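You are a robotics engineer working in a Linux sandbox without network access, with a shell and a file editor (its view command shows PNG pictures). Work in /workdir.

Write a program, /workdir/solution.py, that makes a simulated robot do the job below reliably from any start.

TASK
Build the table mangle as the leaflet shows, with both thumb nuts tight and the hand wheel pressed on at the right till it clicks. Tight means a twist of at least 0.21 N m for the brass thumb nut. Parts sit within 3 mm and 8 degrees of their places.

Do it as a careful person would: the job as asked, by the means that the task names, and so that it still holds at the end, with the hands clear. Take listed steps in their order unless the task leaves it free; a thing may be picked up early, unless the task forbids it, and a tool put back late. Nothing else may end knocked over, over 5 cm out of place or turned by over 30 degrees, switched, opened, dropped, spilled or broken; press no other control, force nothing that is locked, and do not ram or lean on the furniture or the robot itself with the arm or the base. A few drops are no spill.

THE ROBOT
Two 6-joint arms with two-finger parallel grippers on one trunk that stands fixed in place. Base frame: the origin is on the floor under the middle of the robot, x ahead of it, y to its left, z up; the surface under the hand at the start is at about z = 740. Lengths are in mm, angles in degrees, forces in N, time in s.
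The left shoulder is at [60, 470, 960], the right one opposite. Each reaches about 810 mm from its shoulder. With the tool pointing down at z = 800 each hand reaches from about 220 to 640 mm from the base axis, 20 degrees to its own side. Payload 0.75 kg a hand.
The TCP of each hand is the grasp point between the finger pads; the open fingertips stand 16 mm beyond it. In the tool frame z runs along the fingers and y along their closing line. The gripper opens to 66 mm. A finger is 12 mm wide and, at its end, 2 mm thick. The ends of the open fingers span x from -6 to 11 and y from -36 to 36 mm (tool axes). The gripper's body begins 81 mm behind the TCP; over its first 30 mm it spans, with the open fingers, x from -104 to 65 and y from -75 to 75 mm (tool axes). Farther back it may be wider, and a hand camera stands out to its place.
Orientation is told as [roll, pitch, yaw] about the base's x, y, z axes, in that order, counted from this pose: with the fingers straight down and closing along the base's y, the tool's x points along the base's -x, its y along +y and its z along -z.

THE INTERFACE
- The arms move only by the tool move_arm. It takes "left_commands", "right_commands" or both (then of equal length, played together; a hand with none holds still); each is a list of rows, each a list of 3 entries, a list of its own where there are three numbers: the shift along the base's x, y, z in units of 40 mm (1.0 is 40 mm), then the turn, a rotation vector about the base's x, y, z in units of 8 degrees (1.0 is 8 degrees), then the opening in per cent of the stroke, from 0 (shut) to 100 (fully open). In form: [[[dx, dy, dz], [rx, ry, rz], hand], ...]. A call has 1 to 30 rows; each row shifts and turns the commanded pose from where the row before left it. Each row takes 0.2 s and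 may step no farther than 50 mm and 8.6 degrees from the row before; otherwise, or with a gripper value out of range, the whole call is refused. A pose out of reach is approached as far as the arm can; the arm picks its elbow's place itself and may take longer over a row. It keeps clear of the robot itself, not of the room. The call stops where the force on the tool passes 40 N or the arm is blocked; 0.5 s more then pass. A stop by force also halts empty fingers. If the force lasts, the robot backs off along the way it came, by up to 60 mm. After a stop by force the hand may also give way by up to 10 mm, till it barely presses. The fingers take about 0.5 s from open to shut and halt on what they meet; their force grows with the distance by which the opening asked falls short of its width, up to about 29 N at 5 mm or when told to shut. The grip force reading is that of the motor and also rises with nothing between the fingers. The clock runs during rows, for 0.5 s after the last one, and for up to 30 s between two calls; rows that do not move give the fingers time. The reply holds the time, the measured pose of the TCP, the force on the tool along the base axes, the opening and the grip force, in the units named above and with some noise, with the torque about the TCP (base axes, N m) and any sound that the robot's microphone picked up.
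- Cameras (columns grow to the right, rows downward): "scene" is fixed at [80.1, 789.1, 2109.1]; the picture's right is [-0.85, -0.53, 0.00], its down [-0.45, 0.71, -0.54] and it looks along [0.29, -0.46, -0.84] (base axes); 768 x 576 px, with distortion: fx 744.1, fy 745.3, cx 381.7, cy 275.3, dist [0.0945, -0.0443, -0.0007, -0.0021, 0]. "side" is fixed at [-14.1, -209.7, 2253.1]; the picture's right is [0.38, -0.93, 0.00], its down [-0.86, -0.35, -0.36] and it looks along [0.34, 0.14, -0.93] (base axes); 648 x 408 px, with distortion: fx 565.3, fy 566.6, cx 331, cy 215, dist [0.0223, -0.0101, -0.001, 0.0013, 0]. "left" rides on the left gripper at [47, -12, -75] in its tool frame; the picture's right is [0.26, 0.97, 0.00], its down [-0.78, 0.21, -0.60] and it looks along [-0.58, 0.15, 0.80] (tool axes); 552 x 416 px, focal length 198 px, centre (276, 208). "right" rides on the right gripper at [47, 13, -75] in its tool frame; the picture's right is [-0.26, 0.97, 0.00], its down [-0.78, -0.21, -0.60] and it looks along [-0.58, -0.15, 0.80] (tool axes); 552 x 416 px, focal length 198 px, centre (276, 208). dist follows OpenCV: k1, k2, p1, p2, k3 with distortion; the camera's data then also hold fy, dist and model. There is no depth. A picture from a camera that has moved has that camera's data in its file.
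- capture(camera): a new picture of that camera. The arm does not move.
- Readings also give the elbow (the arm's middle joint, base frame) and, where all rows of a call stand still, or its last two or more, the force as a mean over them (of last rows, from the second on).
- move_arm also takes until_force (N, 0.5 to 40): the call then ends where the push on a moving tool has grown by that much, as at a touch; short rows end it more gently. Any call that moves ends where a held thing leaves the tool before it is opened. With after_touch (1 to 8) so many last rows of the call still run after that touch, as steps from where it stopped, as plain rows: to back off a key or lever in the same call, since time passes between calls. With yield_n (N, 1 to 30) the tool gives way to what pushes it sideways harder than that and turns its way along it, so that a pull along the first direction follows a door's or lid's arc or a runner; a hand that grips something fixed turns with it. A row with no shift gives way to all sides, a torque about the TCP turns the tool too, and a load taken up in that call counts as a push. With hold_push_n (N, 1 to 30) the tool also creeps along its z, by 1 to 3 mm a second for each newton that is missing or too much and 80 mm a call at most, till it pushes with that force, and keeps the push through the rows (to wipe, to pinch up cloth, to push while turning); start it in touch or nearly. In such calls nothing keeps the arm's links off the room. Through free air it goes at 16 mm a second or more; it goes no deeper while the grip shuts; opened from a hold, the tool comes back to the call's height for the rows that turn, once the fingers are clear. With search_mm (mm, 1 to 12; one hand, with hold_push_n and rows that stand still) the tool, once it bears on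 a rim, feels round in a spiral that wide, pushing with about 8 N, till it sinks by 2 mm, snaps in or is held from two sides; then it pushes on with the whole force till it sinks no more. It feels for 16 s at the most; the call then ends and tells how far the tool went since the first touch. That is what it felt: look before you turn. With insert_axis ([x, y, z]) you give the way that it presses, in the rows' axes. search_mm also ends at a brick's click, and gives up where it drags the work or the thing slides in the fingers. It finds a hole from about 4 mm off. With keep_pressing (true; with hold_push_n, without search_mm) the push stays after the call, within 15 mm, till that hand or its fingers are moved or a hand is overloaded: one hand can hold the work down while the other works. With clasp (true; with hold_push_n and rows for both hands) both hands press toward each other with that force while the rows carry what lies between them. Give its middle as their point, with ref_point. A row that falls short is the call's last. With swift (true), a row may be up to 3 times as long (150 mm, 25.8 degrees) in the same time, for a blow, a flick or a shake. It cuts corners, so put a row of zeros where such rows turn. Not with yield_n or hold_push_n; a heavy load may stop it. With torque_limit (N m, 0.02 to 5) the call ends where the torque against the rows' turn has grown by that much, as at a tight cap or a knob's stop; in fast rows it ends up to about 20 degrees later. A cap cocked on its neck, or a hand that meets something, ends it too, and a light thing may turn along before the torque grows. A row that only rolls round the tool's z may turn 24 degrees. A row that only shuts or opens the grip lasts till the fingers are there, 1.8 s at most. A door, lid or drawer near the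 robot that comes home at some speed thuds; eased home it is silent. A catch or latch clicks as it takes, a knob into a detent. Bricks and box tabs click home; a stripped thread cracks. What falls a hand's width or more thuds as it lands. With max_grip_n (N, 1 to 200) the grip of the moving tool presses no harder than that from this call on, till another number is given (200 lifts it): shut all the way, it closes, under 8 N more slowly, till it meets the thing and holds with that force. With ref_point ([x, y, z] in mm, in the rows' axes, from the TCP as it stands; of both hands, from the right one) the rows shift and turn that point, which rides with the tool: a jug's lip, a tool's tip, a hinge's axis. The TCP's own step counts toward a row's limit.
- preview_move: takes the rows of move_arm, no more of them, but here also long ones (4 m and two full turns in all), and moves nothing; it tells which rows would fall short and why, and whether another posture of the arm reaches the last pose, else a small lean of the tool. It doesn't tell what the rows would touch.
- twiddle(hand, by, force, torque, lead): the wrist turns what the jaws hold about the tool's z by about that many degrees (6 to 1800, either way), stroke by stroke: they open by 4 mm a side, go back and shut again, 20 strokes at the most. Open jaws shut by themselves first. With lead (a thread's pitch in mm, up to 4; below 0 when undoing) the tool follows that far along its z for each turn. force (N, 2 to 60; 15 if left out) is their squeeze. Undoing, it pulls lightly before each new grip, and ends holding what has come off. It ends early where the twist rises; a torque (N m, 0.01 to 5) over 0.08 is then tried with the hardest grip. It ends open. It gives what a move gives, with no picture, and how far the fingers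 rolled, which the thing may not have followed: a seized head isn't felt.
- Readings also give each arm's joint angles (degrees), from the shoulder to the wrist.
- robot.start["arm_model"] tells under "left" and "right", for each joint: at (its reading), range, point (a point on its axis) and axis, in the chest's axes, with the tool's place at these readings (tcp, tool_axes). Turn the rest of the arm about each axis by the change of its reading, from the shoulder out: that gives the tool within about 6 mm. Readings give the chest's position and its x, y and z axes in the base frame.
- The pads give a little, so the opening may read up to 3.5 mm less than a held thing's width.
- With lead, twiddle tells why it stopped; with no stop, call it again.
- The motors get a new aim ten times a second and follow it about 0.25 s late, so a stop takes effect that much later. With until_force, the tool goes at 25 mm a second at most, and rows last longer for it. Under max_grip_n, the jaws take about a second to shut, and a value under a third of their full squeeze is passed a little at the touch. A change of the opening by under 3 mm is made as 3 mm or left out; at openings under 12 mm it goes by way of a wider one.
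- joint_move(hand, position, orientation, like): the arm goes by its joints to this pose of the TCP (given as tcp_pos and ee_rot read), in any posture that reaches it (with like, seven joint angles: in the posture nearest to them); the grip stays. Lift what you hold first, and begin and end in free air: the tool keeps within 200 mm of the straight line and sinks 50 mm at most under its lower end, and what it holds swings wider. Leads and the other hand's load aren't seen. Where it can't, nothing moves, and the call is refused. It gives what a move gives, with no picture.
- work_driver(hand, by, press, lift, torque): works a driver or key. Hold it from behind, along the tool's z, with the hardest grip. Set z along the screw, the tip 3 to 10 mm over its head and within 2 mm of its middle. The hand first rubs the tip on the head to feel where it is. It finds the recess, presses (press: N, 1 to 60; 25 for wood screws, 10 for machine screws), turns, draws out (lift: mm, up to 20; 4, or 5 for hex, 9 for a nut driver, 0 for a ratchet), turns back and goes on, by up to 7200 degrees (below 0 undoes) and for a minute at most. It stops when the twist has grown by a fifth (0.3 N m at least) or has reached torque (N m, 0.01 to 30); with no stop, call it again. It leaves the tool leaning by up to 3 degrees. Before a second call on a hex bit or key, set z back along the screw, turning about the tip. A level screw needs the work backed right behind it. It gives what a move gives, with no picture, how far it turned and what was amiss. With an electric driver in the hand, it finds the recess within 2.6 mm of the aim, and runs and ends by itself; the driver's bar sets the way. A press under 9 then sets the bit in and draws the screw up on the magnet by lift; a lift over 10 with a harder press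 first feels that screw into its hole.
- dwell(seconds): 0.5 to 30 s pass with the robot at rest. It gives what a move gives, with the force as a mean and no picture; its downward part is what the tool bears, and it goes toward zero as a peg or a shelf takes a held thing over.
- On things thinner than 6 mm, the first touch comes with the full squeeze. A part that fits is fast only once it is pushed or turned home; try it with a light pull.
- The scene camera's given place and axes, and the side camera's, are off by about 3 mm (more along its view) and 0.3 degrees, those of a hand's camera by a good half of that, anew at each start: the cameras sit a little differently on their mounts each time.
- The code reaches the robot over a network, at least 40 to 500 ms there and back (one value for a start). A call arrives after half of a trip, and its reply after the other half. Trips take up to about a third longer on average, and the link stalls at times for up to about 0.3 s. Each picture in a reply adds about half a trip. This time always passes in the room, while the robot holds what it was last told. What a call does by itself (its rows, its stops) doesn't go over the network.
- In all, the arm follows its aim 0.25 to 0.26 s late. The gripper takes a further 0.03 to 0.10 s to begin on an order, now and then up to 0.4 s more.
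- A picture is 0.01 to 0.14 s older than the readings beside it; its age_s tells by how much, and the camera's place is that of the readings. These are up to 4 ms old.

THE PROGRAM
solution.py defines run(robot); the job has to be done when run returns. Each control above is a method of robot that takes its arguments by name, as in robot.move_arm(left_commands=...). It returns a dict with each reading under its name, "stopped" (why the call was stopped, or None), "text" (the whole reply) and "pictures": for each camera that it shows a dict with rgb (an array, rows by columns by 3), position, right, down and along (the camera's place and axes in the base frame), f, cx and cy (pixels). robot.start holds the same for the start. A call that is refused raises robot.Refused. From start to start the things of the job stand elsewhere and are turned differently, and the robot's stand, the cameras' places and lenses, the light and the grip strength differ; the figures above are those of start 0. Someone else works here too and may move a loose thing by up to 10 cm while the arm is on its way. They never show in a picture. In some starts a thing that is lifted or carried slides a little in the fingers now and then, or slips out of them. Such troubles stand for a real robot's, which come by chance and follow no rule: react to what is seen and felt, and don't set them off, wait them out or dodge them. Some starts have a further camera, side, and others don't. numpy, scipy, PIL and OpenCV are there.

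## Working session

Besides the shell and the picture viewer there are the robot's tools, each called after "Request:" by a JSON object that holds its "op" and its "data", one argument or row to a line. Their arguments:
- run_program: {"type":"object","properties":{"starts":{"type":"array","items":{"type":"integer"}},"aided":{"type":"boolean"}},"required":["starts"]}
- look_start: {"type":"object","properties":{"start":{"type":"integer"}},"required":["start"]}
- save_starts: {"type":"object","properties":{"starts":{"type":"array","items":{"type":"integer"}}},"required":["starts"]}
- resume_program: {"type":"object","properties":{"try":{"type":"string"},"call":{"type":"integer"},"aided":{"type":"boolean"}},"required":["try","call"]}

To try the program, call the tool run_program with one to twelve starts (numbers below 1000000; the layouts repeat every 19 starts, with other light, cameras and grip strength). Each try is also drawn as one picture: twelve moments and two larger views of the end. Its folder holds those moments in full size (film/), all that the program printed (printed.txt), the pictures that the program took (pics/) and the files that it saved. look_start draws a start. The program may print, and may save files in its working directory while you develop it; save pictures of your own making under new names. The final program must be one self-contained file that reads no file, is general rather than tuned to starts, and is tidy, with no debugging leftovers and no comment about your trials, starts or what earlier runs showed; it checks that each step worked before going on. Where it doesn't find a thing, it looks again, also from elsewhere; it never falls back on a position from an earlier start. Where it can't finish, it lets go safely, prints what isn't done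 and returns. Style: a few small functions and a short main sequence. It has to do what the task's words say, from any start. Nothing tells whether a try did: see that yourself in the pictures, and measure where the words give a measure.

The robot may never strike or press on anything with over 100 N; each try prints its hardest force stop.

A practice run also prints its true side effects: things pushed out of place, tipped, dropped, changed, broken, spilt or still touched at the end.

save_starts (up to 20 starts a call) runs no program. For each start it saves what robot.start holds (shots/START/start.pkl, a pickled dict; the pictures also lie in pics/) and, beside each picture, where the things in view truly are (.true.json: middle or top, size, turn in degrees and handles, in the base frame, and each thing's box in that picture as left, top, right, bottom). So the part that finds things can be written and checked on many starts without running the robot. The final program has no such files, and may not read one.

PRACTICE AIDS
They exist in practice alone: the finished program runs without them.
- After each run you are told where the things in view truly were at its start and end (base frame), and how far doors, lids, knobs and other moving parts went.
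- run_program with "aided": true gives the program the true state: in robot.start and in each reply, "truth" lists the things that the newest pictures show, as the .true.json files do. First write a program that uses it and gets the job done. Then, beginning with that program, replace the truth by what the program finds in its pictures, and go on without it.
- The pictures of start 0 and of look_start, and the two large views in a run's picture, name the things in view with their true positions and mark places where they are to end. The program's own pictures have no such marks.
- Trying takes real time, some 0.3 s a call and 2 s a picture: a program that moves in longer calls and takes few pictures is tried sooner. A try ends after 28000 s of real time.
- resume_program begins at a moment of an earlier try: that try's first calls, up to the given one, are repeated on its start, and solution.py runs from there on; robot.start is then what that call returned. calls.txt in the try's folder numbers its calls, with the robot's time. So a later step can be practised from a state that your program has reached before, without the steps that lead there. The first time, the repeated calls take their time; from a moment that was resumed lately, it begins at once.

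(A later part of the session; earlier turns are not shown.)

```bash
cd /workdir; cat src/f_arm.py src/g_parts.py
```

```text
# ---------------------------------------------------------------- moving one arm

STROKE = 66.0
DEAD_BAND = np.array([0.13, 0.87, 0.42, 0.15, 0.12, 0.15])
SAG = np.array([0, 0.115, 0.06, 0.16, 0.07, 0])  # of each joint, for each mm that a degree of it lifts the tool
STIFFNESS = np.array([1.75, 3, 3, 0.5, 2.7, 0.1])  # N m a degree
AIM_SCATTER = np.array([0.6, 0.6, 0.6, 0.08, 0.08, 0.08])
ROUGH, FINE = np.array([4, 4, 6, 2, 2, 2]), np.array([0.8, 0.8, 2, 1, 1, 1])


class Arm:
    """One arm. Poses are true ones; joint angles are as the arm reads them.

    A joint only moves once its aim is a dead band ahead of it, so the arm keeps track of how
    far each joint is wound up and leads its aims by that much."""

    def __init__(self, robot, hand):
        self.robot, self.hand = robot, hand
        self.errors, self.drift, self.opening, self.load = np.zeros(15), np.eye(4), 100, None
        self.band, self.wound, self.wound_doubt = DEAD_BAND.copy(), np.zeros(6), np.ones(6)
        self.read(robot.start)
        picture = robot.start['pictures'][hand]
        self.focal, self.centre = picture['f'], np.array([picture['cx'], picture['cy']])
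        self.mount = inv(forward(hand, self.q)) @ camera_pose(picture)
        self.table_tone = None

    def read(self, reply):
        q = np.delete(reply[self.hand + '_joint angles'], 2)
        J, miss = jacobian(self.hand, q)[:3], reply[self.hand + '_tcp_pos'] - forward(self.hand, q)[:3, 3]
        self.q = q + J.T @ np.linalg.solve(J @ J.T + 12 * np.eye(3), miss)
        self.width, self.reply = reply[self.hand + '_grip_width'], reply

    def base(self):
        return self.drift @ shift(*self.errors[12:])

    def tool(self, q=None):
        return self.base() @ forward(self.hand, (self.q if q is None else q) + self.errors[:6])

    def joints(self, tool, bend=None):
        bend = self.q[4] if bend is None else bend
        return inverse(self.hand, inv(self.base()) @ tool, bend) - self.errors[:6]

    def camera_in_tool(self):
        return self.mount @ pose_of(self.errors[6:12])

    def pieces(self, q, width):
        """Shapes of the arm, with their poses at joint angles q and the spacing to test them at."""
        upper, fore, _, tool = (self.base() @ link for link in links(self.hand, q + self.errors[:6]))
        return [(UPPER_LINK, upper, 25), (FORE_LINK, fore, 12), *hand_pieces(self.hand, tool, width)]

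    def bodies(self):
        return [Body(shape, pose) for shape, pose, _ in self.pieces(self.q, self.width)]

    def weight(self):
        return self.load.weight if self.load else 0

    def give(self, q, force):
        """How far the joints' aims must lead for the tool to push with the force."""
        return np.degrees(jacobian(self.hand, q)[:3].T @ force) / 1000 / STIFFNESS

    def sag(self, q):
        return SAG * jacobian(self.hand, q)[2] + self.give(q, [0, 0, self.weight()])

    def set_load(self, part):
        before, self.load = self.sag(self.q), part
        self.wound = self.wound + before - self.sag(self.q)

    def lifting_rate(self, q):
        """Degrees a row by which the shoulder can rise; far out, it has little torque to spare."""
        reach = [norm(link[..., :2, 3] - shoulder(self.hand)[:2], axis=-1) for link in links(self.hand, q)[1:]]
        torque = np.dot([9.5, 6.9, 3.7 + self.weight()], reach) / 1000
        return np.maximum(0.55 * (12.3 - torque), 0.3)

    def take_in(self, reply):
        """Reads the reply to a move; raises Trouble if the arm was stopped."""
        self.read(reply)
        if reply['stopped']:
            self.wound, self.wound_doubt = -self.sag(self.q), np.ones(6)
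            raise Trouble(f'the {self.hand} arm was stopped: {reply["stopped"]}')

    def send(self, steps, lengths=itertools.repeat(0), **options):
        """Plays tool steps as rows; each lasts at least its length, counted in rows."""
        rows = []
        for step, length in zip(steps, lengths):
            count = int(max(norm(step[:3]) / 48, norm(step[3:]) / 8.3, length)) + 1
            rows += [[(step[:3] / 40 / count).tolist(), (step[3:] / 8 / count).tolist(), self.opening]] * count
        for i in range(0, len(rows), 30):
            self.take_in(self.robot.move_arm(**{self.hand + '_commands': rows[i:i + 30]}, **options))

    def drive(self, path, learn=True, **options):
        """Goes through the joint angles of the path, one row each."""
        scatter = np.minimum(np.linalg.pinv(jacobian(self.hand, path[-1])) ** 2 @ AIM_SCATTER ** 2, 0.5)
        aims, start, wound = [self.q + self.wound], self.q, np.clip(self.wound, -self.band, self.band)
        for before, q in zip([start, *path], path):
            asked = abs(q - before) > 0.3 * np.sqrt(scatter) / len(path)
            wound = np.where(asked, np.sign(q - before) * self.band, wound * 0.5 ** (1 / len(path)))
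            aims.append(q + wound)
        poses = forward(self.hand, aims + np.linspace(self.sag(start), self.sag(path[-1]), len(aims)))
        self.wound_doubt += (0.02 * abs(path[-1] - start).max()) ** 2 + (0.1 * (wound - self.wound)) ** 2
        rises = -np.diff([start, *path], axis=0)[:, 1]
        self.send(step_between(poses[:-1], poses[1:]), rises / self.lifting_rate(np.array(path)), **options)
        self.wound = aims[-1] - self.q
        if learn:
            moved = self.q - start if len(path) == 1 else np.where(asked, wound, 0)
            slid, miss = abs(moved) > 0.04, np.where(asked, path[-1] - self.q, 0)
            self.wound_doubt += np.where(slid, 0, miss ** 2)
            gain = self.wound_doubt / (self.wound_doubt + scatter)
            stuck = miss + 0.5 * np.sign(miss) * np.sqrt(scatter + self.wound_doubt)
            self.wound -= gain * np.where(slid, self.wound - np.sign(moved) * self.band, stuck)
            self.wound_doubt *= np.where(slid, 1 - gain, 1)

    def joint_move(self, q):
        """Returns whether the robot took the move."""
        lead = 0.7 * self.band * np.clip(q - self.q, -1, 1)
        aim = q + lead + self.sag(q)
        tool = forward(self.hand, aim)
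        angles = Rotation.from_matrix((tool @ turn(Y, 180))[:3, :3]).as_euler('xyz', degrees=True)
        try:
            self.take_in(self.robot.joint_move(hand=self.hand, position=tool[:3, 3].tolist(),
                                               orientation=angles.tolist(), like=np.insert(aim, 2, 0).tolist()))
        except self.robot.Refused:
            return False
        self.wound, self.wound_doubt = q + lead - self.q, np.full(6, 0.06)
        return True

    def swing(self, q):
        """Goes straight through joint space to joint angles nearby; by rows where the shoulder needs time."""
        heavy = q[1] < self.q[1] - 2 and self.lifting_rate(np.array([self.q, q])).min() < 2.2
        if heavy or not self.joint_move(q):
            self.drive(list(fill_in([self.q, q], 30)[1:]), learn=False)
        if abs(q - self.q).max() > 20:
            raise Trouble(f'the {self.hand} arm did not get where it was sent')

    def line(self, start, goal, spacing):
        """Joint angles along the straight line between two tool poses."""
        step = step_between(start, goal)
        count = int(max(norm(step[:3]), 2 * norm(step[3:])) / spacing) + 1
        return self.joints(np.array([stepped(start, step * (k + 1) / count) for k in range(count)]))

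    def glide(self, goal, spacing=8, **options):
        """Goes straight to the tool pose, by about spacing mm a row."""
        path = self.line(self.tool(), goal, spacing)
        if np.isnan(path).any() or abs(np.diff([self.q, *path], axis=0)).max() > 45:
            raise Trouble(f'the {self.hand} arm cannot go straight there')
        self.drive(list(path), **options)

    def settle(self, goal, within=FINE, tries=7, point=np.eye(4), **options):
        """Corrects until the pose point, which rides with the tool, is where the goal puts it.

        Returns the step that is left."""
        for k in range(tries + 1):
            here = self.tool() @ point
            miss = step_between(here, goal @ point)
            if norm(miss / within) < 1 or k == tries:
                return miss
            J = step_between(here, self.tool(self.q + 0.01 * np.eye(6)) @ point).T / 0.01 / within[:, None]
            damping = np.diag([1, 3, 1, 1, 1, 1]) * 0.06 / within[3] ** 2
            self.drive([self.q + np.linalg.solve(J.T @ J + damping, J.T @ (miss / within))], **options)

    def force(self):
        return np.array(self.reply[self.hand + '_ft_force'])

    def set_fingers(self, width, **options):
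        self.opening = float(np.clip(100 * width / STROKE, 0, 100))
        self.send([np.zeros(6)] * 2, **options)

    def feel_friction(self):
        """Measures the dead bands by rocking all joints in free air."""
        start, ends, swing = self.q, [], np.array([1.5, 3.5, 3, 2, 2, 2])
        for a, b in itertools.pairwise([0, -1, 0, -1, 0, -1, 0]):
            poses = forward(self.hand, start + swing * np.linspace(a, b, 4)[:, None])
            self.send(step_between(poses[:-1], poses[1:]))
            ends.append(self.q)
        self.band = np.clip((swing - abs(np.diff(ends, axis=0)).mean(0)) / 2, DEAD_BAND / 2, DEAD_BAND * 4)
        self.wound = self.band.copy()


def hand_pieces(hand, tool, width):
    return [(PALM[hand], tool, 9), *[(FINGER, pose, 4) for pose in finger_poses(tool, width)]]
# ---------------------------------------------------------------- how parts are held and where they go

PAD = 3  # the middle of the pads, along the tool's x


class Part(Body):
    """A loose part. Its turns are the rotations that leave it looking the same."""

    def __init__(self, name, shape, turns, *grips):
        super().__init__(shape)
        self.name, self.turns, self.rests = name, np.array(turns), [shift(z=-shape.corners[0, 2])]
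        self.look_alikes = turn(Z, {GREY_ROLLER: (0, 180), WHEEL: range(0, 360, 10)}.get(shape, (0,)))
        self.clearness = 0.75 if shape is PAN else 1
        self.weight = {GREY_ROLLER: 3.5, CREAM_ROLLER: 3.5, BAR: 1.5}.get(shape, 0)
        if shape in (GREY_ROLLER, CREAM_ROLLER):
            self.rests = [shift(z=28)]
        self.in_tool, self.held_width, self.seated, self.last_seen = None, 0, False, np.zeros(3)
        poses, widths, costs = map(np.array, zip(*itertools.chain(*grips)))
        free = hand_gap('left', poses, np.minimum(widths + 10, STROKE), [Body(shape, np.eye(4))], 5) > 2
        self.grips, self.widths, self.costs = poses[free], widths[free], costs[free]


def pinches(axis, width, spots, depths=((5, 0), (10, 0.5)), spins=(0,)):
    """Tool pose, width and cost of each way to pinch along the axis, at each spot (x, y, z, cost)."""
    facing = (turn(Z, -90), np.eye(4), turn(X, 90))[axis]
    return [(turn(Z, spin) @ shift(x, y, z) @ facing @ turn(Y, lean) @ turn(Z, roll) @ shift(-PAD, 0, -depth),
             width, cost + extra)
            for (x, y, z, cost), (depth, extra), spin in itertools.product(spots, depths, spins)
            for lean in np.arange(0, 360, 6) for roll in (0, 180)]


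def along_y(x, z, places, cost=0):
    """Spots along a long part; they cost more away from its middle."""
    return [(x, y, z, cost + (y / 35) ** 2) for y in places]


def hand_gap(hand, tools, widths, bodies, far):
    """Least distance of the hand from the bodies, at each tool pose and opening."""
    return np.min([gaps(shape, poses, bodies, spacing, far) for shape, poses, spacing in hand_pieces(hand, tools, widths)], axis=0)


def make_parts():
    half, upright, lying = turn(Z, [0, 180]), turn(Z, np.arange(0, 360, 10)), turn(Y, np.arange(0, 360, 8))
    middle = (-30, -15, 0, 15, 30)
    pairs = [part for _ in range(2) for part in (
        Part('bearing', BEARING, half, pinches(Y, 25, [(0, 0, 10, 0), (-9, 0, 13, 0.4), (-12, 0, 19, 0.9)])),
        Part('pressure block', BLOCK, half, pinches(Y, 25, [(0, 0, 12.5, 0), (-9, 0, 12.5, 0.5)])),
        Part('buffer', BUFFER, upright, pinches(Y, 21.6, [(0, 0, 14, 0), (0, 0, 19, 0.6)], spins=(0, 5))),
        Part('thumb nut', NUT, upright, pinches(Y, 26, [(0, 0, 12, 0)])))]
    return [Part('cream roller', CREAM_ROLLER, [*lying, *(half[1] @ lying)], pinches(X, 40, along_y(0, 0, middle))),
            Part('grey roller', GREY_ROLLER, lying, pinches(X, 40, along_y(0, 0, middle))),
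            Part('top bar', BAR, half, pinches(X, 14, along_y(0, 18, middle)), pinches(Z, 7.7, along_y(-18, 3.8, middle, 0.5))),
            Part('hand wheel', WHEEL, half[:1], pinches(Y, 23.4, [(0, 0, 24, 0)], spins=range(0, 360, 30))),
            Part('drip pan', PAN, half, pinches(X, 1.2, along_y(-28.1, 16, (-55, -35, -15, 0, 15, 35, 55))),
                 pinches(X, 57.4, along_y(0, 15, (-55, -35, -15, 0, 15, 35, 55), 0.5))),
            Part('feed board', BOARD, half, pinches(X, 41.6, along_y(0, 8, (-45, -25, 0, 25, 45)), ((11, 0),)),
                 pinches(Z, 11.5, along_y(-8, 5.8, (-45, -25, 0, 25, 45)))),
            *pairs]


def way_down(seat, gate, above, short=0):
    """Poses of a part that is lowered to its seat: clear of it, about to enter, and where it is let go."""
    return [shift(z=height) @ seat for height in (above, gate, short)]


def pan_ways():
    """From the front; with its far side raised, the hand needs less reach."""
    tipped = [(a / 12, shift(-29, 0, 10) @ turn(Y, -a) @ shift(29)) for a in (0, 8, 16, 24)]
    return [(cost, [shift(-105, 0, 45) @ T, shift(z=12) @ T, T]) for cost, T in tipped]


def slide_ways(side, floor, shorts):
    """Down between the posts; where the arm cannot follow all the way, the part slides the rest."""
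    return [(short / 12 + abs(yaw) / 2, way_down(shift(0, 95 * side, floor) @ turn(Z, yaw), 168.8 - floor, 186 - floor, short))
            for short in shorts for yaw in (0, -2.5, 2.5)]


def buffer_ways(block):
    return [(short / 4, way_down(block @ shift(z=19.5), 12, 45, short)) for short in (0, 4, 8, 12)]


def roller_ways(height, gate):
    return [(abs(roll) / 30, [shift(z=218) @ turn(Y, roll), shift(z=gate) @ turn(Y, roll * (gate > 150)), shift(z=height)])
            for roll in (0, -20, 20)]


def bar_ways():
    return [(abs(a) / 6, way_down(shift(z=166.3 + 0.5 * abs(a)) @ turn(Y, a), 27, 42)) for a in (0, -5, 5, -10, 10)]


def nut_ways(side):
    return [(0, way_down(shift(-19.5 * side, 95 * side, 186), 6.5, 25))]


def board_ways():
    tipped = [(a / 6 + short / 8, shift(-52, 0, 66.6 + 0.2 * a) @ turn(Y, a), short) for a in (0, 4, 8) for short in (0, 4, 8)]
    return [(cost, [shift(-20, 0, 38) @ T, shift(z=19) @ T, shift(z=short) @ T]) for cost, T, short in tipped]


def wheel_ways(roller):
    tip = roller @ shift(y=-141) @ turn(X, 90)
    return [(0, [tip @ shift(z=out) @ turn(Z, spin) for out in (25, 3, -25)]) for spin in range(0, 360, 15)]
```

```bash
cd /workdir; cat src/h_cell.py src/i_plan.py
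```

```text
# ---------------------------------------------------------------- the work cell

PARKED = np.array([0, -10, 75, 0, 100, 0.0])
ERROR_DOUBT = np.array([1, 0.7, 0.7, 2.5, 1.5, 4, 1.2, 1.2, 2.2, 0.15, 0.15, 0.15, 2.2, 2.2, 1.5])
SIGHT_DOUBT = np.array([0.5, 0.5, 0.5, 0.15, 0.15, 0.15])


class Cell:
    """Both arms and what is known of the things around them."""

    def __init__(self, robot):
        self.robot, self.random = robot, np.random.default_rng(0)
        self.arms = {hand: Arm(robot, hand) for hand in SIDE}
        self.frame, self.table, self.leaflet, self.rest = Body(FRAME), Body(TABLE), Body(LEAFLET), Body(REST)
        self.parts, self.sightings, self.unseen = [], [], []

    def note(self, *_):
        pass

    def other(self, arm):
        return self.arms['left' if arm.hand == 'right' else 'right']

    def holder(self, part):
        return next((arm for arm in self.arms.values() if arm.load is part), None)

    def things(self, *without):
        """The bodies on the table whose place is known."""
        for arm in self.arms.values():
            if arm.load:
                arm.load.pose = arm.tool() @ arm.load.in_tool
        bodies = [self.frame, self.leaflet, self.rest, *self.parts]
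        return [body for body in bodies if body.pose is not None and body not in without]

    def screens(self, arm, *without):
        """The bodies that may hide something from the arm's camera."""
        return self.things(*without) + self.other(arm).bodies()

    def room(self, arm, q, width=None, far=25):
        """Least distance of the arm and its load from all else, for each row of joint angles."""
        pieces = arm.pieces(q, arm.width if width is None else width)
        fixed = self.things(arm.load) + [self.table, PLATFORM] + self.unseen
        others = self.other(arm).bodies()
        least = [gaps(shape, poses, fixed, spacing, far) for shape, poses, spacing in pieces]
        least += [gaps(shape, poses, others, 25, far + 15) - 15 for shape, poses, _ in pieces]
        if arm.load:
            carried = arm.tool(q) @ arm.load.in_tool
            least.append(gaps(arm.load.shape, carried, fixed + others, 5, far))
            least.append(gaps(arm.load.shape, inv(pieces[1][1]) @ carried, [Body(FORE_LINK, np.eye(4))], 12, far))
        return np.min(least, axis=0)

    def is_free(self, arm, a, b, margin):
        """Whether the arm keeps its distance on the straight way between two rows of joint angles."""
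        q = fill_in([a, *stages(a, b)], 14)
        need = min(margin, self.room(arm, q[[0, -1]], far=margin + 3).min() - 2)
        return all((self.room(arm, q[k::4], far=margin + 1) > need).all() for k in range(min(4, len(q))))

    def way_out(self, arm, q, margin):
        """Joint angles at which the arm has more room, the tool having gone straight there from q."""
        tool, start = arm.tool(q), self.room(arm, q[None], far=margin)[0]
        if start >= margin:
            return q
        usual = np.array([[0, 0, 1], -tool[:3, 2]])
        directions = unit(np.vstack([usual, usual.mean(0) + 0.5 * self.random.normal(size=(30, 3))]))
        tools = np.tile(tool, (len(directions), 17, 1, 1))
        tools[..., :3, 3] += directions[:, None] * np.arange(0, 170, 10)[:, None]
        ways = arm.joints(tools, q[4])
        room = self.room(arm, np.nan_to_num(ways).reshape(-1, 6), far=margin).reshape(len(ways), -1)
        fine = (room > start - 1) & (leeway(ways) > min(leeway(q) - 1, 2))
        merit = room - np.cumsum(np.where(fine, 0.1 + 1 / np.maximum(room, 1), np.inf), axis=1)
        return ways[np.unravel_index(merit.argmax(), merit.shape)]

    def corners(self, arm, start, goal, margin):
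        """The corners of a free way between two rows of joint angles."""
        outs, ins = [start], [goal]
        if self.is_free(arm, start, goal, margin):
            return ins
        for k in range(60):
            for known, end in ((outs, start), (ins, goal)):
                q = self.raised(end, k)
                if self.room(arm, q[None], far=margin)[0] >= margin and self.is_free(arm, end, q, margin):
                    known.append(q)
                    if self.is_free(arm, outs[-1], ins[-1], margin):
                        return outs[1:][-1:] + ins[1:][-1:] + [goal]
        raise Trouble(f'no free way for the {arm.hand} arm')

    def travel(self, arm, goal, margin=20):
        """Takes the arm to the joint angles: straight out of a tight place, and straight into one."""
        arm.drift = np.eye(4)
        start, end = (self.way_out(arm, q, margin + 2) for q in (arm.q, goal))
        corners = self.corners(arm, start, end, margin)
        if abs(start - arm.q).max() > 0.1:
            arm.glide(arm.tool(start), 14)
        for a, b in itertools.pairwise([start, *corners]):
            for q in stages(a, b):
                arm.swing(q)
        if abs(end - goal).max() > 0.1:
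            arm.glide(arm.tool(goal), 14)

    def raised(self, q, k):
        """Joint angles above and behind q; farther off and more random as k grows."""
        lift = 6 + 3 * min(k, 8)
        q = q + [0, -lift, 0.3 * lift, 0, 0, 0] + self.random.normal(size=6) * min(max(k - 2, 0), 15)
        q[4] = np.clip(q[4], -95, 115) if abs(q[4]) > 12 else np.copysign(12, q[4])
        return np.clip(q, [-100, -55, 20, -165, -95, -165], [100, 68, 150, 165, 115, 165])

    def park(self, arm):
        if abs(arm.q - PARKED).max() > 8:
            self.travel(arm, PARKED)

    def viewpoints(self, arm, target, distances, count=1500, steepest=85, flattest=25):
        """Joint angles at which the camera looks at the target point from about those distances."""
        u = self.random.uniform
        aim = turn(Z, u(0, 360, count)) @ turn(Y, 90 + u(flattest, steepest, count))
        aim[:, :3, 3] = target - aim[:, :3, 2] * u(*distances, (count, 1))
        cameras = aim @ turn(Z, u(0, 360, count)) @ turn(X, u(-25, -5, count))
        q = arm.joints(cameras @ inv(arm.camera_in_tool()), 1)
        return q[leeway(q) > 4]

    def go_look(self, arm, points, distances, cost=None, margin=25, without=(), **limits):
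        """Moves the camera to where it sees most of the points, and takes a picture."""
        q = self.viewpoints(arm, points.mean(0), distances, **limits)
        costs = cost(q) if cost else norm((q - arm.q) * [1.5, 1.5, 1, 0.7, 0.7, 0.5], axis=1) / 400
        order = np.argsort(costs)[:120]
        order = order[self.room(arm, q[order], far=margin + 1) > margin][:25]
        if not len(order):
            raise Trouble(f'no place for the {arm.hand} camera to look from')
        screens = self.screens(arm, *without)
        best = min(order, key=lambda i: costs[i] - Camera(arm, arm.tool(q[i])).shows(points, screens).mean())
        self.travel(arm, q[best], min(margin, 30))
        return self.look(arm)

    def look(self, arm, picture=None):
        view = View(arm, picture or self.robot.capture(camera=arm.hand)['pictures'][arm.hand])
        tone = view.balance(shift(590, 0, 740) if self.table.pose is None else self.table.pose, arm.table_tone)
        arm.table_tone = tone
        return view

    def register(self, view, doubt=2 * SIGHT_DOUBT, reaches=(3, 2, 2)):
        """Corrects the view's pose by the frame's edges in it."""
        screens = self.screens(self.arms[view.hand], self.frame)
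        fit = Fit(self.frame, [view], screens, doubt, view.pose, reaches)
        view.pose = self.frame.pose @ inv(fit.pose) @ view.pose
        return fit

    def calibrate(self):
        """Finds the arms' errors and the frame's pose that best explain all sightings of the frame."""
        def misses(x):
            frame = shift(*x[:3]) @ turn(Z, x[3])
            errors = dict(zip(self.arms, x[4:].reshape(2, -1)))
            out = [root @ step_between(np.eye(4), seen @ inv(frame) @ view.pose_with(errors[view.hand]))
                   for view, seen, root in self.sightings]
            return np.concatenate([*out, [x[2] - 740], x[4:] / np.tile(ERROR_DOUBT, 2)])

        pose = self.frame.pose
        x = np.r_[pose[:3, 3], step_between(np.eye(4), pose)[5], np.ravel([a.errors for a in self.arms.values()])]
        x = least_squares(misses, x, loss='soft_l1', f_scale=2, max_nfev=6, x_scale='jac').x
        self.frame.pose = shift(*x[:3]) @ turn(Z, x[3])
        self.table.pose = self.frame.pose
        for arm, errors in zip(self.arms.values(), x[4:].reshape(2, -1)):
            arm.errors = errors

    def sight_frame(self, view, rough):
        """Adds a picture of the frame to the calibration, if the frame's edges fit it well."""
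        reaches = (24, 24, 16, 12, 8, 6, 4, 3, 2, 2) if rough else (10, 6, 4, 3, 2, 2)
        fit = self.register(view, np.array([15, 15, 15, 4, 4, 4]) / (1 if rough else 3), reaches)
        if fit.score > 0.55 and fit.met > 80:
            root = np.linalg.cholesky(inv(inv(fit.weight) + np.diag(SIGHT_DOUBT ** 2))).T
            self.sightings.append((view, inv(view.pose) @ self.frame.pose, root))
            self.calibrate()
        return fit

    def spot_frame(self, views):
        """First guess of the frame's pose: where its shape covers the most green."""
        places = np.array(list(itertools.product(range(450, 760, 10), range(-150, 300, 10), [740])))
        points = FRAME.skin(25)
        ring = carry(shift(-10), box(-90, 90, -155, 155, 0, 0))
        ring = np.vstack([np.linspace(ring[a], ring[b], 12) for a, b in ((0, 2), (2, 6), (6, 4), (4, 0))])
        green = sum(sign * sample(view.share('green'), view.pixels(places[:, None] + cloud)).mean(1)
                    for view in views for sign, cloud in ((1, points), (-1, ring)))
        self.frame.pose = self.table.pose = shift(*places[green.argmax()])
        return green.max() / len(views)

    def survey_frame(self, arm, count):
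        """Looks at the frame in postures that differ as much as they can."""
        views, been = [], [arm.q]
        for k in range(count):
            def sameness(q):
                spread = norm((q[:, None] - np.array(been)) * [2, 1.5, 1, 0.8, 1, 0.5], axis=2)
                return -np.minimum(spread.min(1), 110) / 150 + spread[:, -1] / 800
            known = sum(view.hand == arm.hand for view, _, _ in self.sightings)
            points = carry(self.frame.pose, FRAME.skin(25))
            views.append(self.go_look(arm, points, (230, 330) if known < 2 else (180, 300), sameness,
                                      margin=60 if known < 2 else 35, without=[self.frame]))
            self.sight_frame(views[-1], known < 3)
            been.append(arm.q)
        return views

    def overview(self, arm, y):
        """A picture of the table around y, from high above its near edge."""
        points = np.array(list(itertools.product(range(380, 760, 60), range(y - 150, y + 151, 50), [760])))

        def slant(q):
            eye = (arm.tool(q) @ arm.camera_in_tool())[:, :3, 3]
            return norm(eye[:, :2] - [420, y], axis=1) / 600 + norm(q - arm.q, axis=1) / 1200
        return self.go_look(arm, points, (370, 450), slant, flattest=50)

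    def find_frame(self):
        """Finds the frame and learns from it how far the arms' readings are off."""
        self.table.pose = shift(590, 0, 740)
        self.unseen = [Body(Shape(any=[box(330, 900, -600, 700, 700, 950), box(720, 999, -600, 700, 700, 1050)]), np.eye(4))]
        left, right = self.arms.values()
        for arm in (left, right):
            arm.feel_friction()
        self.park(right)
        views = []
        for y in (100, 0, 200, 300):
            views.append(self.overview(left, y))
            self.spot_frame(views)
            self.sight_frame(views[-1], True)
            if self.sightings:
                break
        else:
            raise Trouble('the frame was not found')
        self.unseen = [Body(shape, self.frame.pose) for shape in (Shape(any=[box(-260, 300, -600, 600, 0, 50)]), LEAFLET_ZONE)]
        views += self.survey_frame(left, 8)
        self.park(left)
        views += self.survey_frame(right, 8)
        return views
# ---------------------------------------------------------------- choosing arms and grips

BACK_OFF, WIDE, NARROW = 40, 14, 8  # how far the hand draws back; how far the fingers open to take and to let go
SIGHT_LINE = unit(np.array([-44, 0, 81.0]))  # of a hand camera to a held part; depth along it is seen poorly
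Move = collections.namedtuple('Move', 'kind arm grip width bend way cost taker', defaults=[None])


def reach_cost(q):
    least = leeway(q).min(-1)
    return np.where(least > -1.5, 5 / (np.maximum(least, -1.5) + 3), np.inf)


class Moves:
    """All arms, grips and wrist bends with which a part may go along one of the ways, or back along it.

    A cost is a hope until its move has been checked. A hold is the number of an arm and a grip."""

    def __init__(self, kind, cell, part, grips, ways, spare):
        self.kind, self.arms, self.spare = kind, list(cell.arms.values()), spare
        self.grips, self.widths, grip_costs, self.least_gaps = grips
        self.obstacles = cell.things(part) + [cell.table, PLATFORM] + cell.unseen
        way_costs, self.ways = (np.array(column) for column in zip(*ways))
        ends = self.ways[:, -1] @ self.grips[:, None]
        hopes = np.array([[reach_cost(arm.joints(ends, bend)[:, :, None]) for bend in (1, -1)] for arm in self.arms])
        self.arm, flipped, self.grip, self.way = np.nonzero(np.isfinite(hopes))
        self.bend, self.hold = 1 - 2 * flipped, 2 * self.grip + self.arm
        self.fee = way_costs[self.way] + grip_costs[self.grip] / 2
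        if kind == 'put':
            sight = ends[self.grip, self.way, :3, :3] @ SIGHT_LINE
            ahead = unit(self.ways[:, -1, :3, 3] - self.ways[:, -2, :3, 3])[self.way]
            self.fee += 1.2 * norm(np.cross(sight, ahead), axis=1)
        self.cost = self.fee + hopes[np.isfinite(hopes)] + 0.25
        self.checked = np.zeros(len(self.cost), bool)

    def check(self, chosen):
        for number, arm in enumerate(self.arms):
            i = chosen[self.arm[chosen] == number]
            way, g = self.ways[self.way[i]], self.grip[i]
            tools = np.insert(way, -1, (way[:, -2] + way[:, -1]) / 2, axis=1) @ self.grips[g, None]
            tools = np.concatenate([tools, tools[:, -1:] @ [shift(z=-BACK_OFF * k) for k in (0, 0.5, 1)]], 1)
            q, count = arm.joints(tools, self.bend[i, None]), tools.shape[1]
            opening = np.minimum(self.widths[g, None] + self.spare * (np.arange(count) >= count - 3), STROKE)
            gap = np.where(abs(np.diff(q, axis=1)).max((1, 2)) < 50, 12.0, 0)
            for coarse, k in itertools.product((6, 1), np.roll(range(count), 3)):
                alive = np.flatnonzero(gap > self.least_gaps[g])
                for shape, poses, spacing in arm.pieces(q[alive, k], opening[alive, k]):
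                    gap[alive] = np.minimum(gap[alive], gaps(shape, poses, self.obstacles, spacing * coarse, 12))
            cost = self.fee[i] + reach_cost(q) + 3 / np.maximum(gap, 1)
            self.cost[i] = np.where(gap > self.least_gaps[g], cost, np.inf)
        self.checked[chosen] = True

    def move(self, i):
        g = self.grip[i]
        return Move(self.kind, self.arms[self.arm[i]], self.grips[g], self.widths[g], self.bend[i],
                    self.ways[self.way[i]], self.cost[i])


class Handovers:
    """Pairs of moves with which one arm may pass a part to the other in the air."""

    def __init__(self, cell, part, grips, wishes, count=40000):
        u = cell.random.uniform
        poses = turn(Y, u(-50, 50, 40)) @ turn(Z, u(0, 360, 40)) @ turn(X, u(-15, 15, 40))
        poses[:, :3, 3] = u([380, -80, 980], [440, 80, 1040], (40, 3))
        self.moves = m = Moves('pass', cell, part, grips, [(0, [pose, pose]) for pose in poses], WIDE)
        pairs = [np.zeros((2, 0), int)]
        for way, arm in itertools.product(range(40), range(2)):
            odds = [np.exp(-m.cost - wish[m.hold]) * (m.way == way) * (m.arm == (arm + k) % 2) for k, wish in enumerate(wishes)]
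            if min(map(np.sum, odds)) > 0:
                pairs.append([cell.random.choice(len(p), count // 80, p=p / p.sum()) for p in odds])
        self.giver, self.taker = np.hstack(pairs)
        self.cost, self.checked = m.cost[self.giver] + m.cost[self.taker], np.zeros(len(self.giver), bool)

    def check(self, chosen):
        m = self.moves
        for number in range(2):
            i = chosen[m.arm[self.giver[chosen]] == number]
            gap = np.full(len(i), 25.0)
            for backs in ((0, 0), (0, BACK_OFF), (BACK_OFF, 0)):
                alive, pieces = np.flatnonzero(gap > 12), []
                for arm, j, back in zip(np.roll(m.arms, number), (self.giver[i[alive]], self.taker[i[alive]]), backs):
                    q = arm.joints(m.ways[m.way[j], -1] @ m.grips[m.grip[j]] @ shift(z=-back), m.bend[j])
                    gap[alive] *= leeway(q) > 3
                    pieces.append(arm.pieces(np.nan_to_num(q), m.widths[m.grip[j]] + WIDE)[1:])
                for (a, at, spacing), (b, there, _) in itertools.product(*pieces):
                    gap[alive] = np.minimum(gap[alive], gaps(a, inv(there) @ at, [Body(b, np.eye(4))], 3 * spacing, 25))
            self.cost[i] += np.where(gap > 12, 25 / np.maximum(gap, 1) - 1, np.inf)
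        self.checked[chosen] = True

    def move(self, i):
        return self.moves.move(self.giver[i])._replace(taker=self.moves.move(self.taker[i]), cost=self.cost[i])


def least_by(keys, costs, count):
    least = np.full(count, np.inf)
    np.minimum.at(least, keys, costs)
    return least


def cheapest(start, chain, limit):
    """Cost and moves of the cheapest path through the chain, if it is under the limit.

    Each link is a table with the states that its moves lead from and to; start is the cost of each first state."""
    size = len(start) + 1000
    for turn_number in range(40):
        costs = [table.cost + 0.12 * turn_number * ~table.checked + 1e-9 * np.arange(len(table.cost)) for table, _, _ in chain]
        before, after = [start[chain[0][1]]], [0]
        for (_, _, out), (_, into, _), cost in zip(chain, chain[1:], costs):
            before.append(least_by(out, before[-1] + cost, size)[into])
        for (_, into, _), (_, _, out), cost in zip(chain[::-1], chain[-2::-1], costs[::-1]):
            after.insert(0, least_by(into, after[0] + cost, size)[out])
        totals = [sum(terms) for terms in zip(before, costs, after)]
        if totals[0].min(initial=np.inf) > limit + 0.12 * turn_number * len(chain):
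            break
        best = [(table, total.argmin()) for (table, _, _), total in zip(chain, totals)]
        if all(table.checked[i] for table, i in best):
            return totals[0].min(), [table.move(i) for table, i in best]
        for (table, _, _), total in zip(chain, totals):
            i = np.flatnonzero(~table.checked & (total < np.inf))
            table.check(i[np.argsort(total[i])[:int(80 * 1.5 ** min(turn_number, 10))]])
    return np.inf, None


def lifts(poses, turns):
    return [(0, [shift(z=30) @ pose @ T, pose @ T]) for pose in poses for T in turns]


def free_places(cell, part):
    """Where the part may stand on the table, near the front edge, between the arms."""
    yaws = [0] if len(part.turns) > 2 else np.arange(0, 180, 20)
    places = np.array([cell.table.pose @ shift(x, y) @ turn(Z, yaw) @ part.rests[0]
                       for x, y, yaw in itertools.product((-245, -220, -195), range(-220, 200, 30), yaws)])
    gap = gaps(part.shape, places, cell.things(part), 8, 40)
    inside = carry(inv(cell.table.pose) @ places, part.shape.corners)[..., 0].min(1) > TABLE.corners[0, 0] + 3
    return cell.random.permutation(places[(gap > 25) & inside])[:14 if len(yaws) == 1 else 60]


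def route(cell, part, ways):
    """The moves that bring the part to the end of one of the ways: directly, or changing grip on the way."""
    ways, holder = [(cost, np.array(way) @ T) for cost, way in ways for T in part.turns], cell.holder(part)
    grips = part.grips, part.widths, part.costs, np.full(len(part.grips), 1.5)
    start, first, found = np.zeros(2 * len(part.grips)), [], (np.inf, None)
    if holder:
        held, number = [np.array([x]) for x in (inv(part.in_tool), part.held_width, 0, 0.3)], int(holder.hand == 'right')
        put = Moves('put', cell, part, held, ways, NARROW)
        found = cheapest(np.where(np.arange(2) == number, 0, np.inf), [(put, put.hold, put.hold)], 20)
        if found[0] < 6:
            return found[1]
        grips = [np.concatenate(pair) for pair in zip(grips, held)]
        start = np.where(np.arange(len(start) + 2) == len(start) + number, 0, np.inf)
    else:
        take = Moves('take', cell, part, grips, lifts([part.pose], part.turns), WIDE)
        first = [(take, take.hold, take.hold)]
    put = Moves('put', cell, part, grips, ways, NARROW)
    last = [(put, put.hold, put.hold)]

    def consider(fee, middle):
        nonlocal found
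        cost, moves = cheapest(start + fee, first + middle + last, min(found[0], 40))
        found = min(found, (cost, moves), key=lambda pair: pair[0])

    if not holder:
        consider(0, [])
    places, turns = free_places(cell, part), part.turns[::max(1, len(part.turns) // 12)]
    if found[0] > 7 and len(places):
        lay = Moves('lay', cell, part, grips, lifts(places, turns), WIDE)
        consider(3, [(lay, lay.hold, lay.way // len(turns)), (lay, lay.way // len(turns), lay.hold)])
    if found[0] > 10 and part.shape.radius > 60:
        sources = start + (least_by(take.hold, take.cost, len(start)) if first else 0)
        goals = least_by(put.hold, put.cost, len(start))
        for stages in ([sources, goals], [sources, np.zeros(len(start)), goals]):
            if found[0] > 4 + 4 * len(stages):
                tables = [Handovers(cell, part, grips, wishes) for wishes in itertools.pairwise(stages)]
                consider(4 * len(tables), [(h, h.moves.hold[h.giver], h.moves.hold[h.taker]) for h in tables])
    if not found[1]:
        raise Trouble(f'no way to bring the {part.name} to its place')
    return found[1]
```

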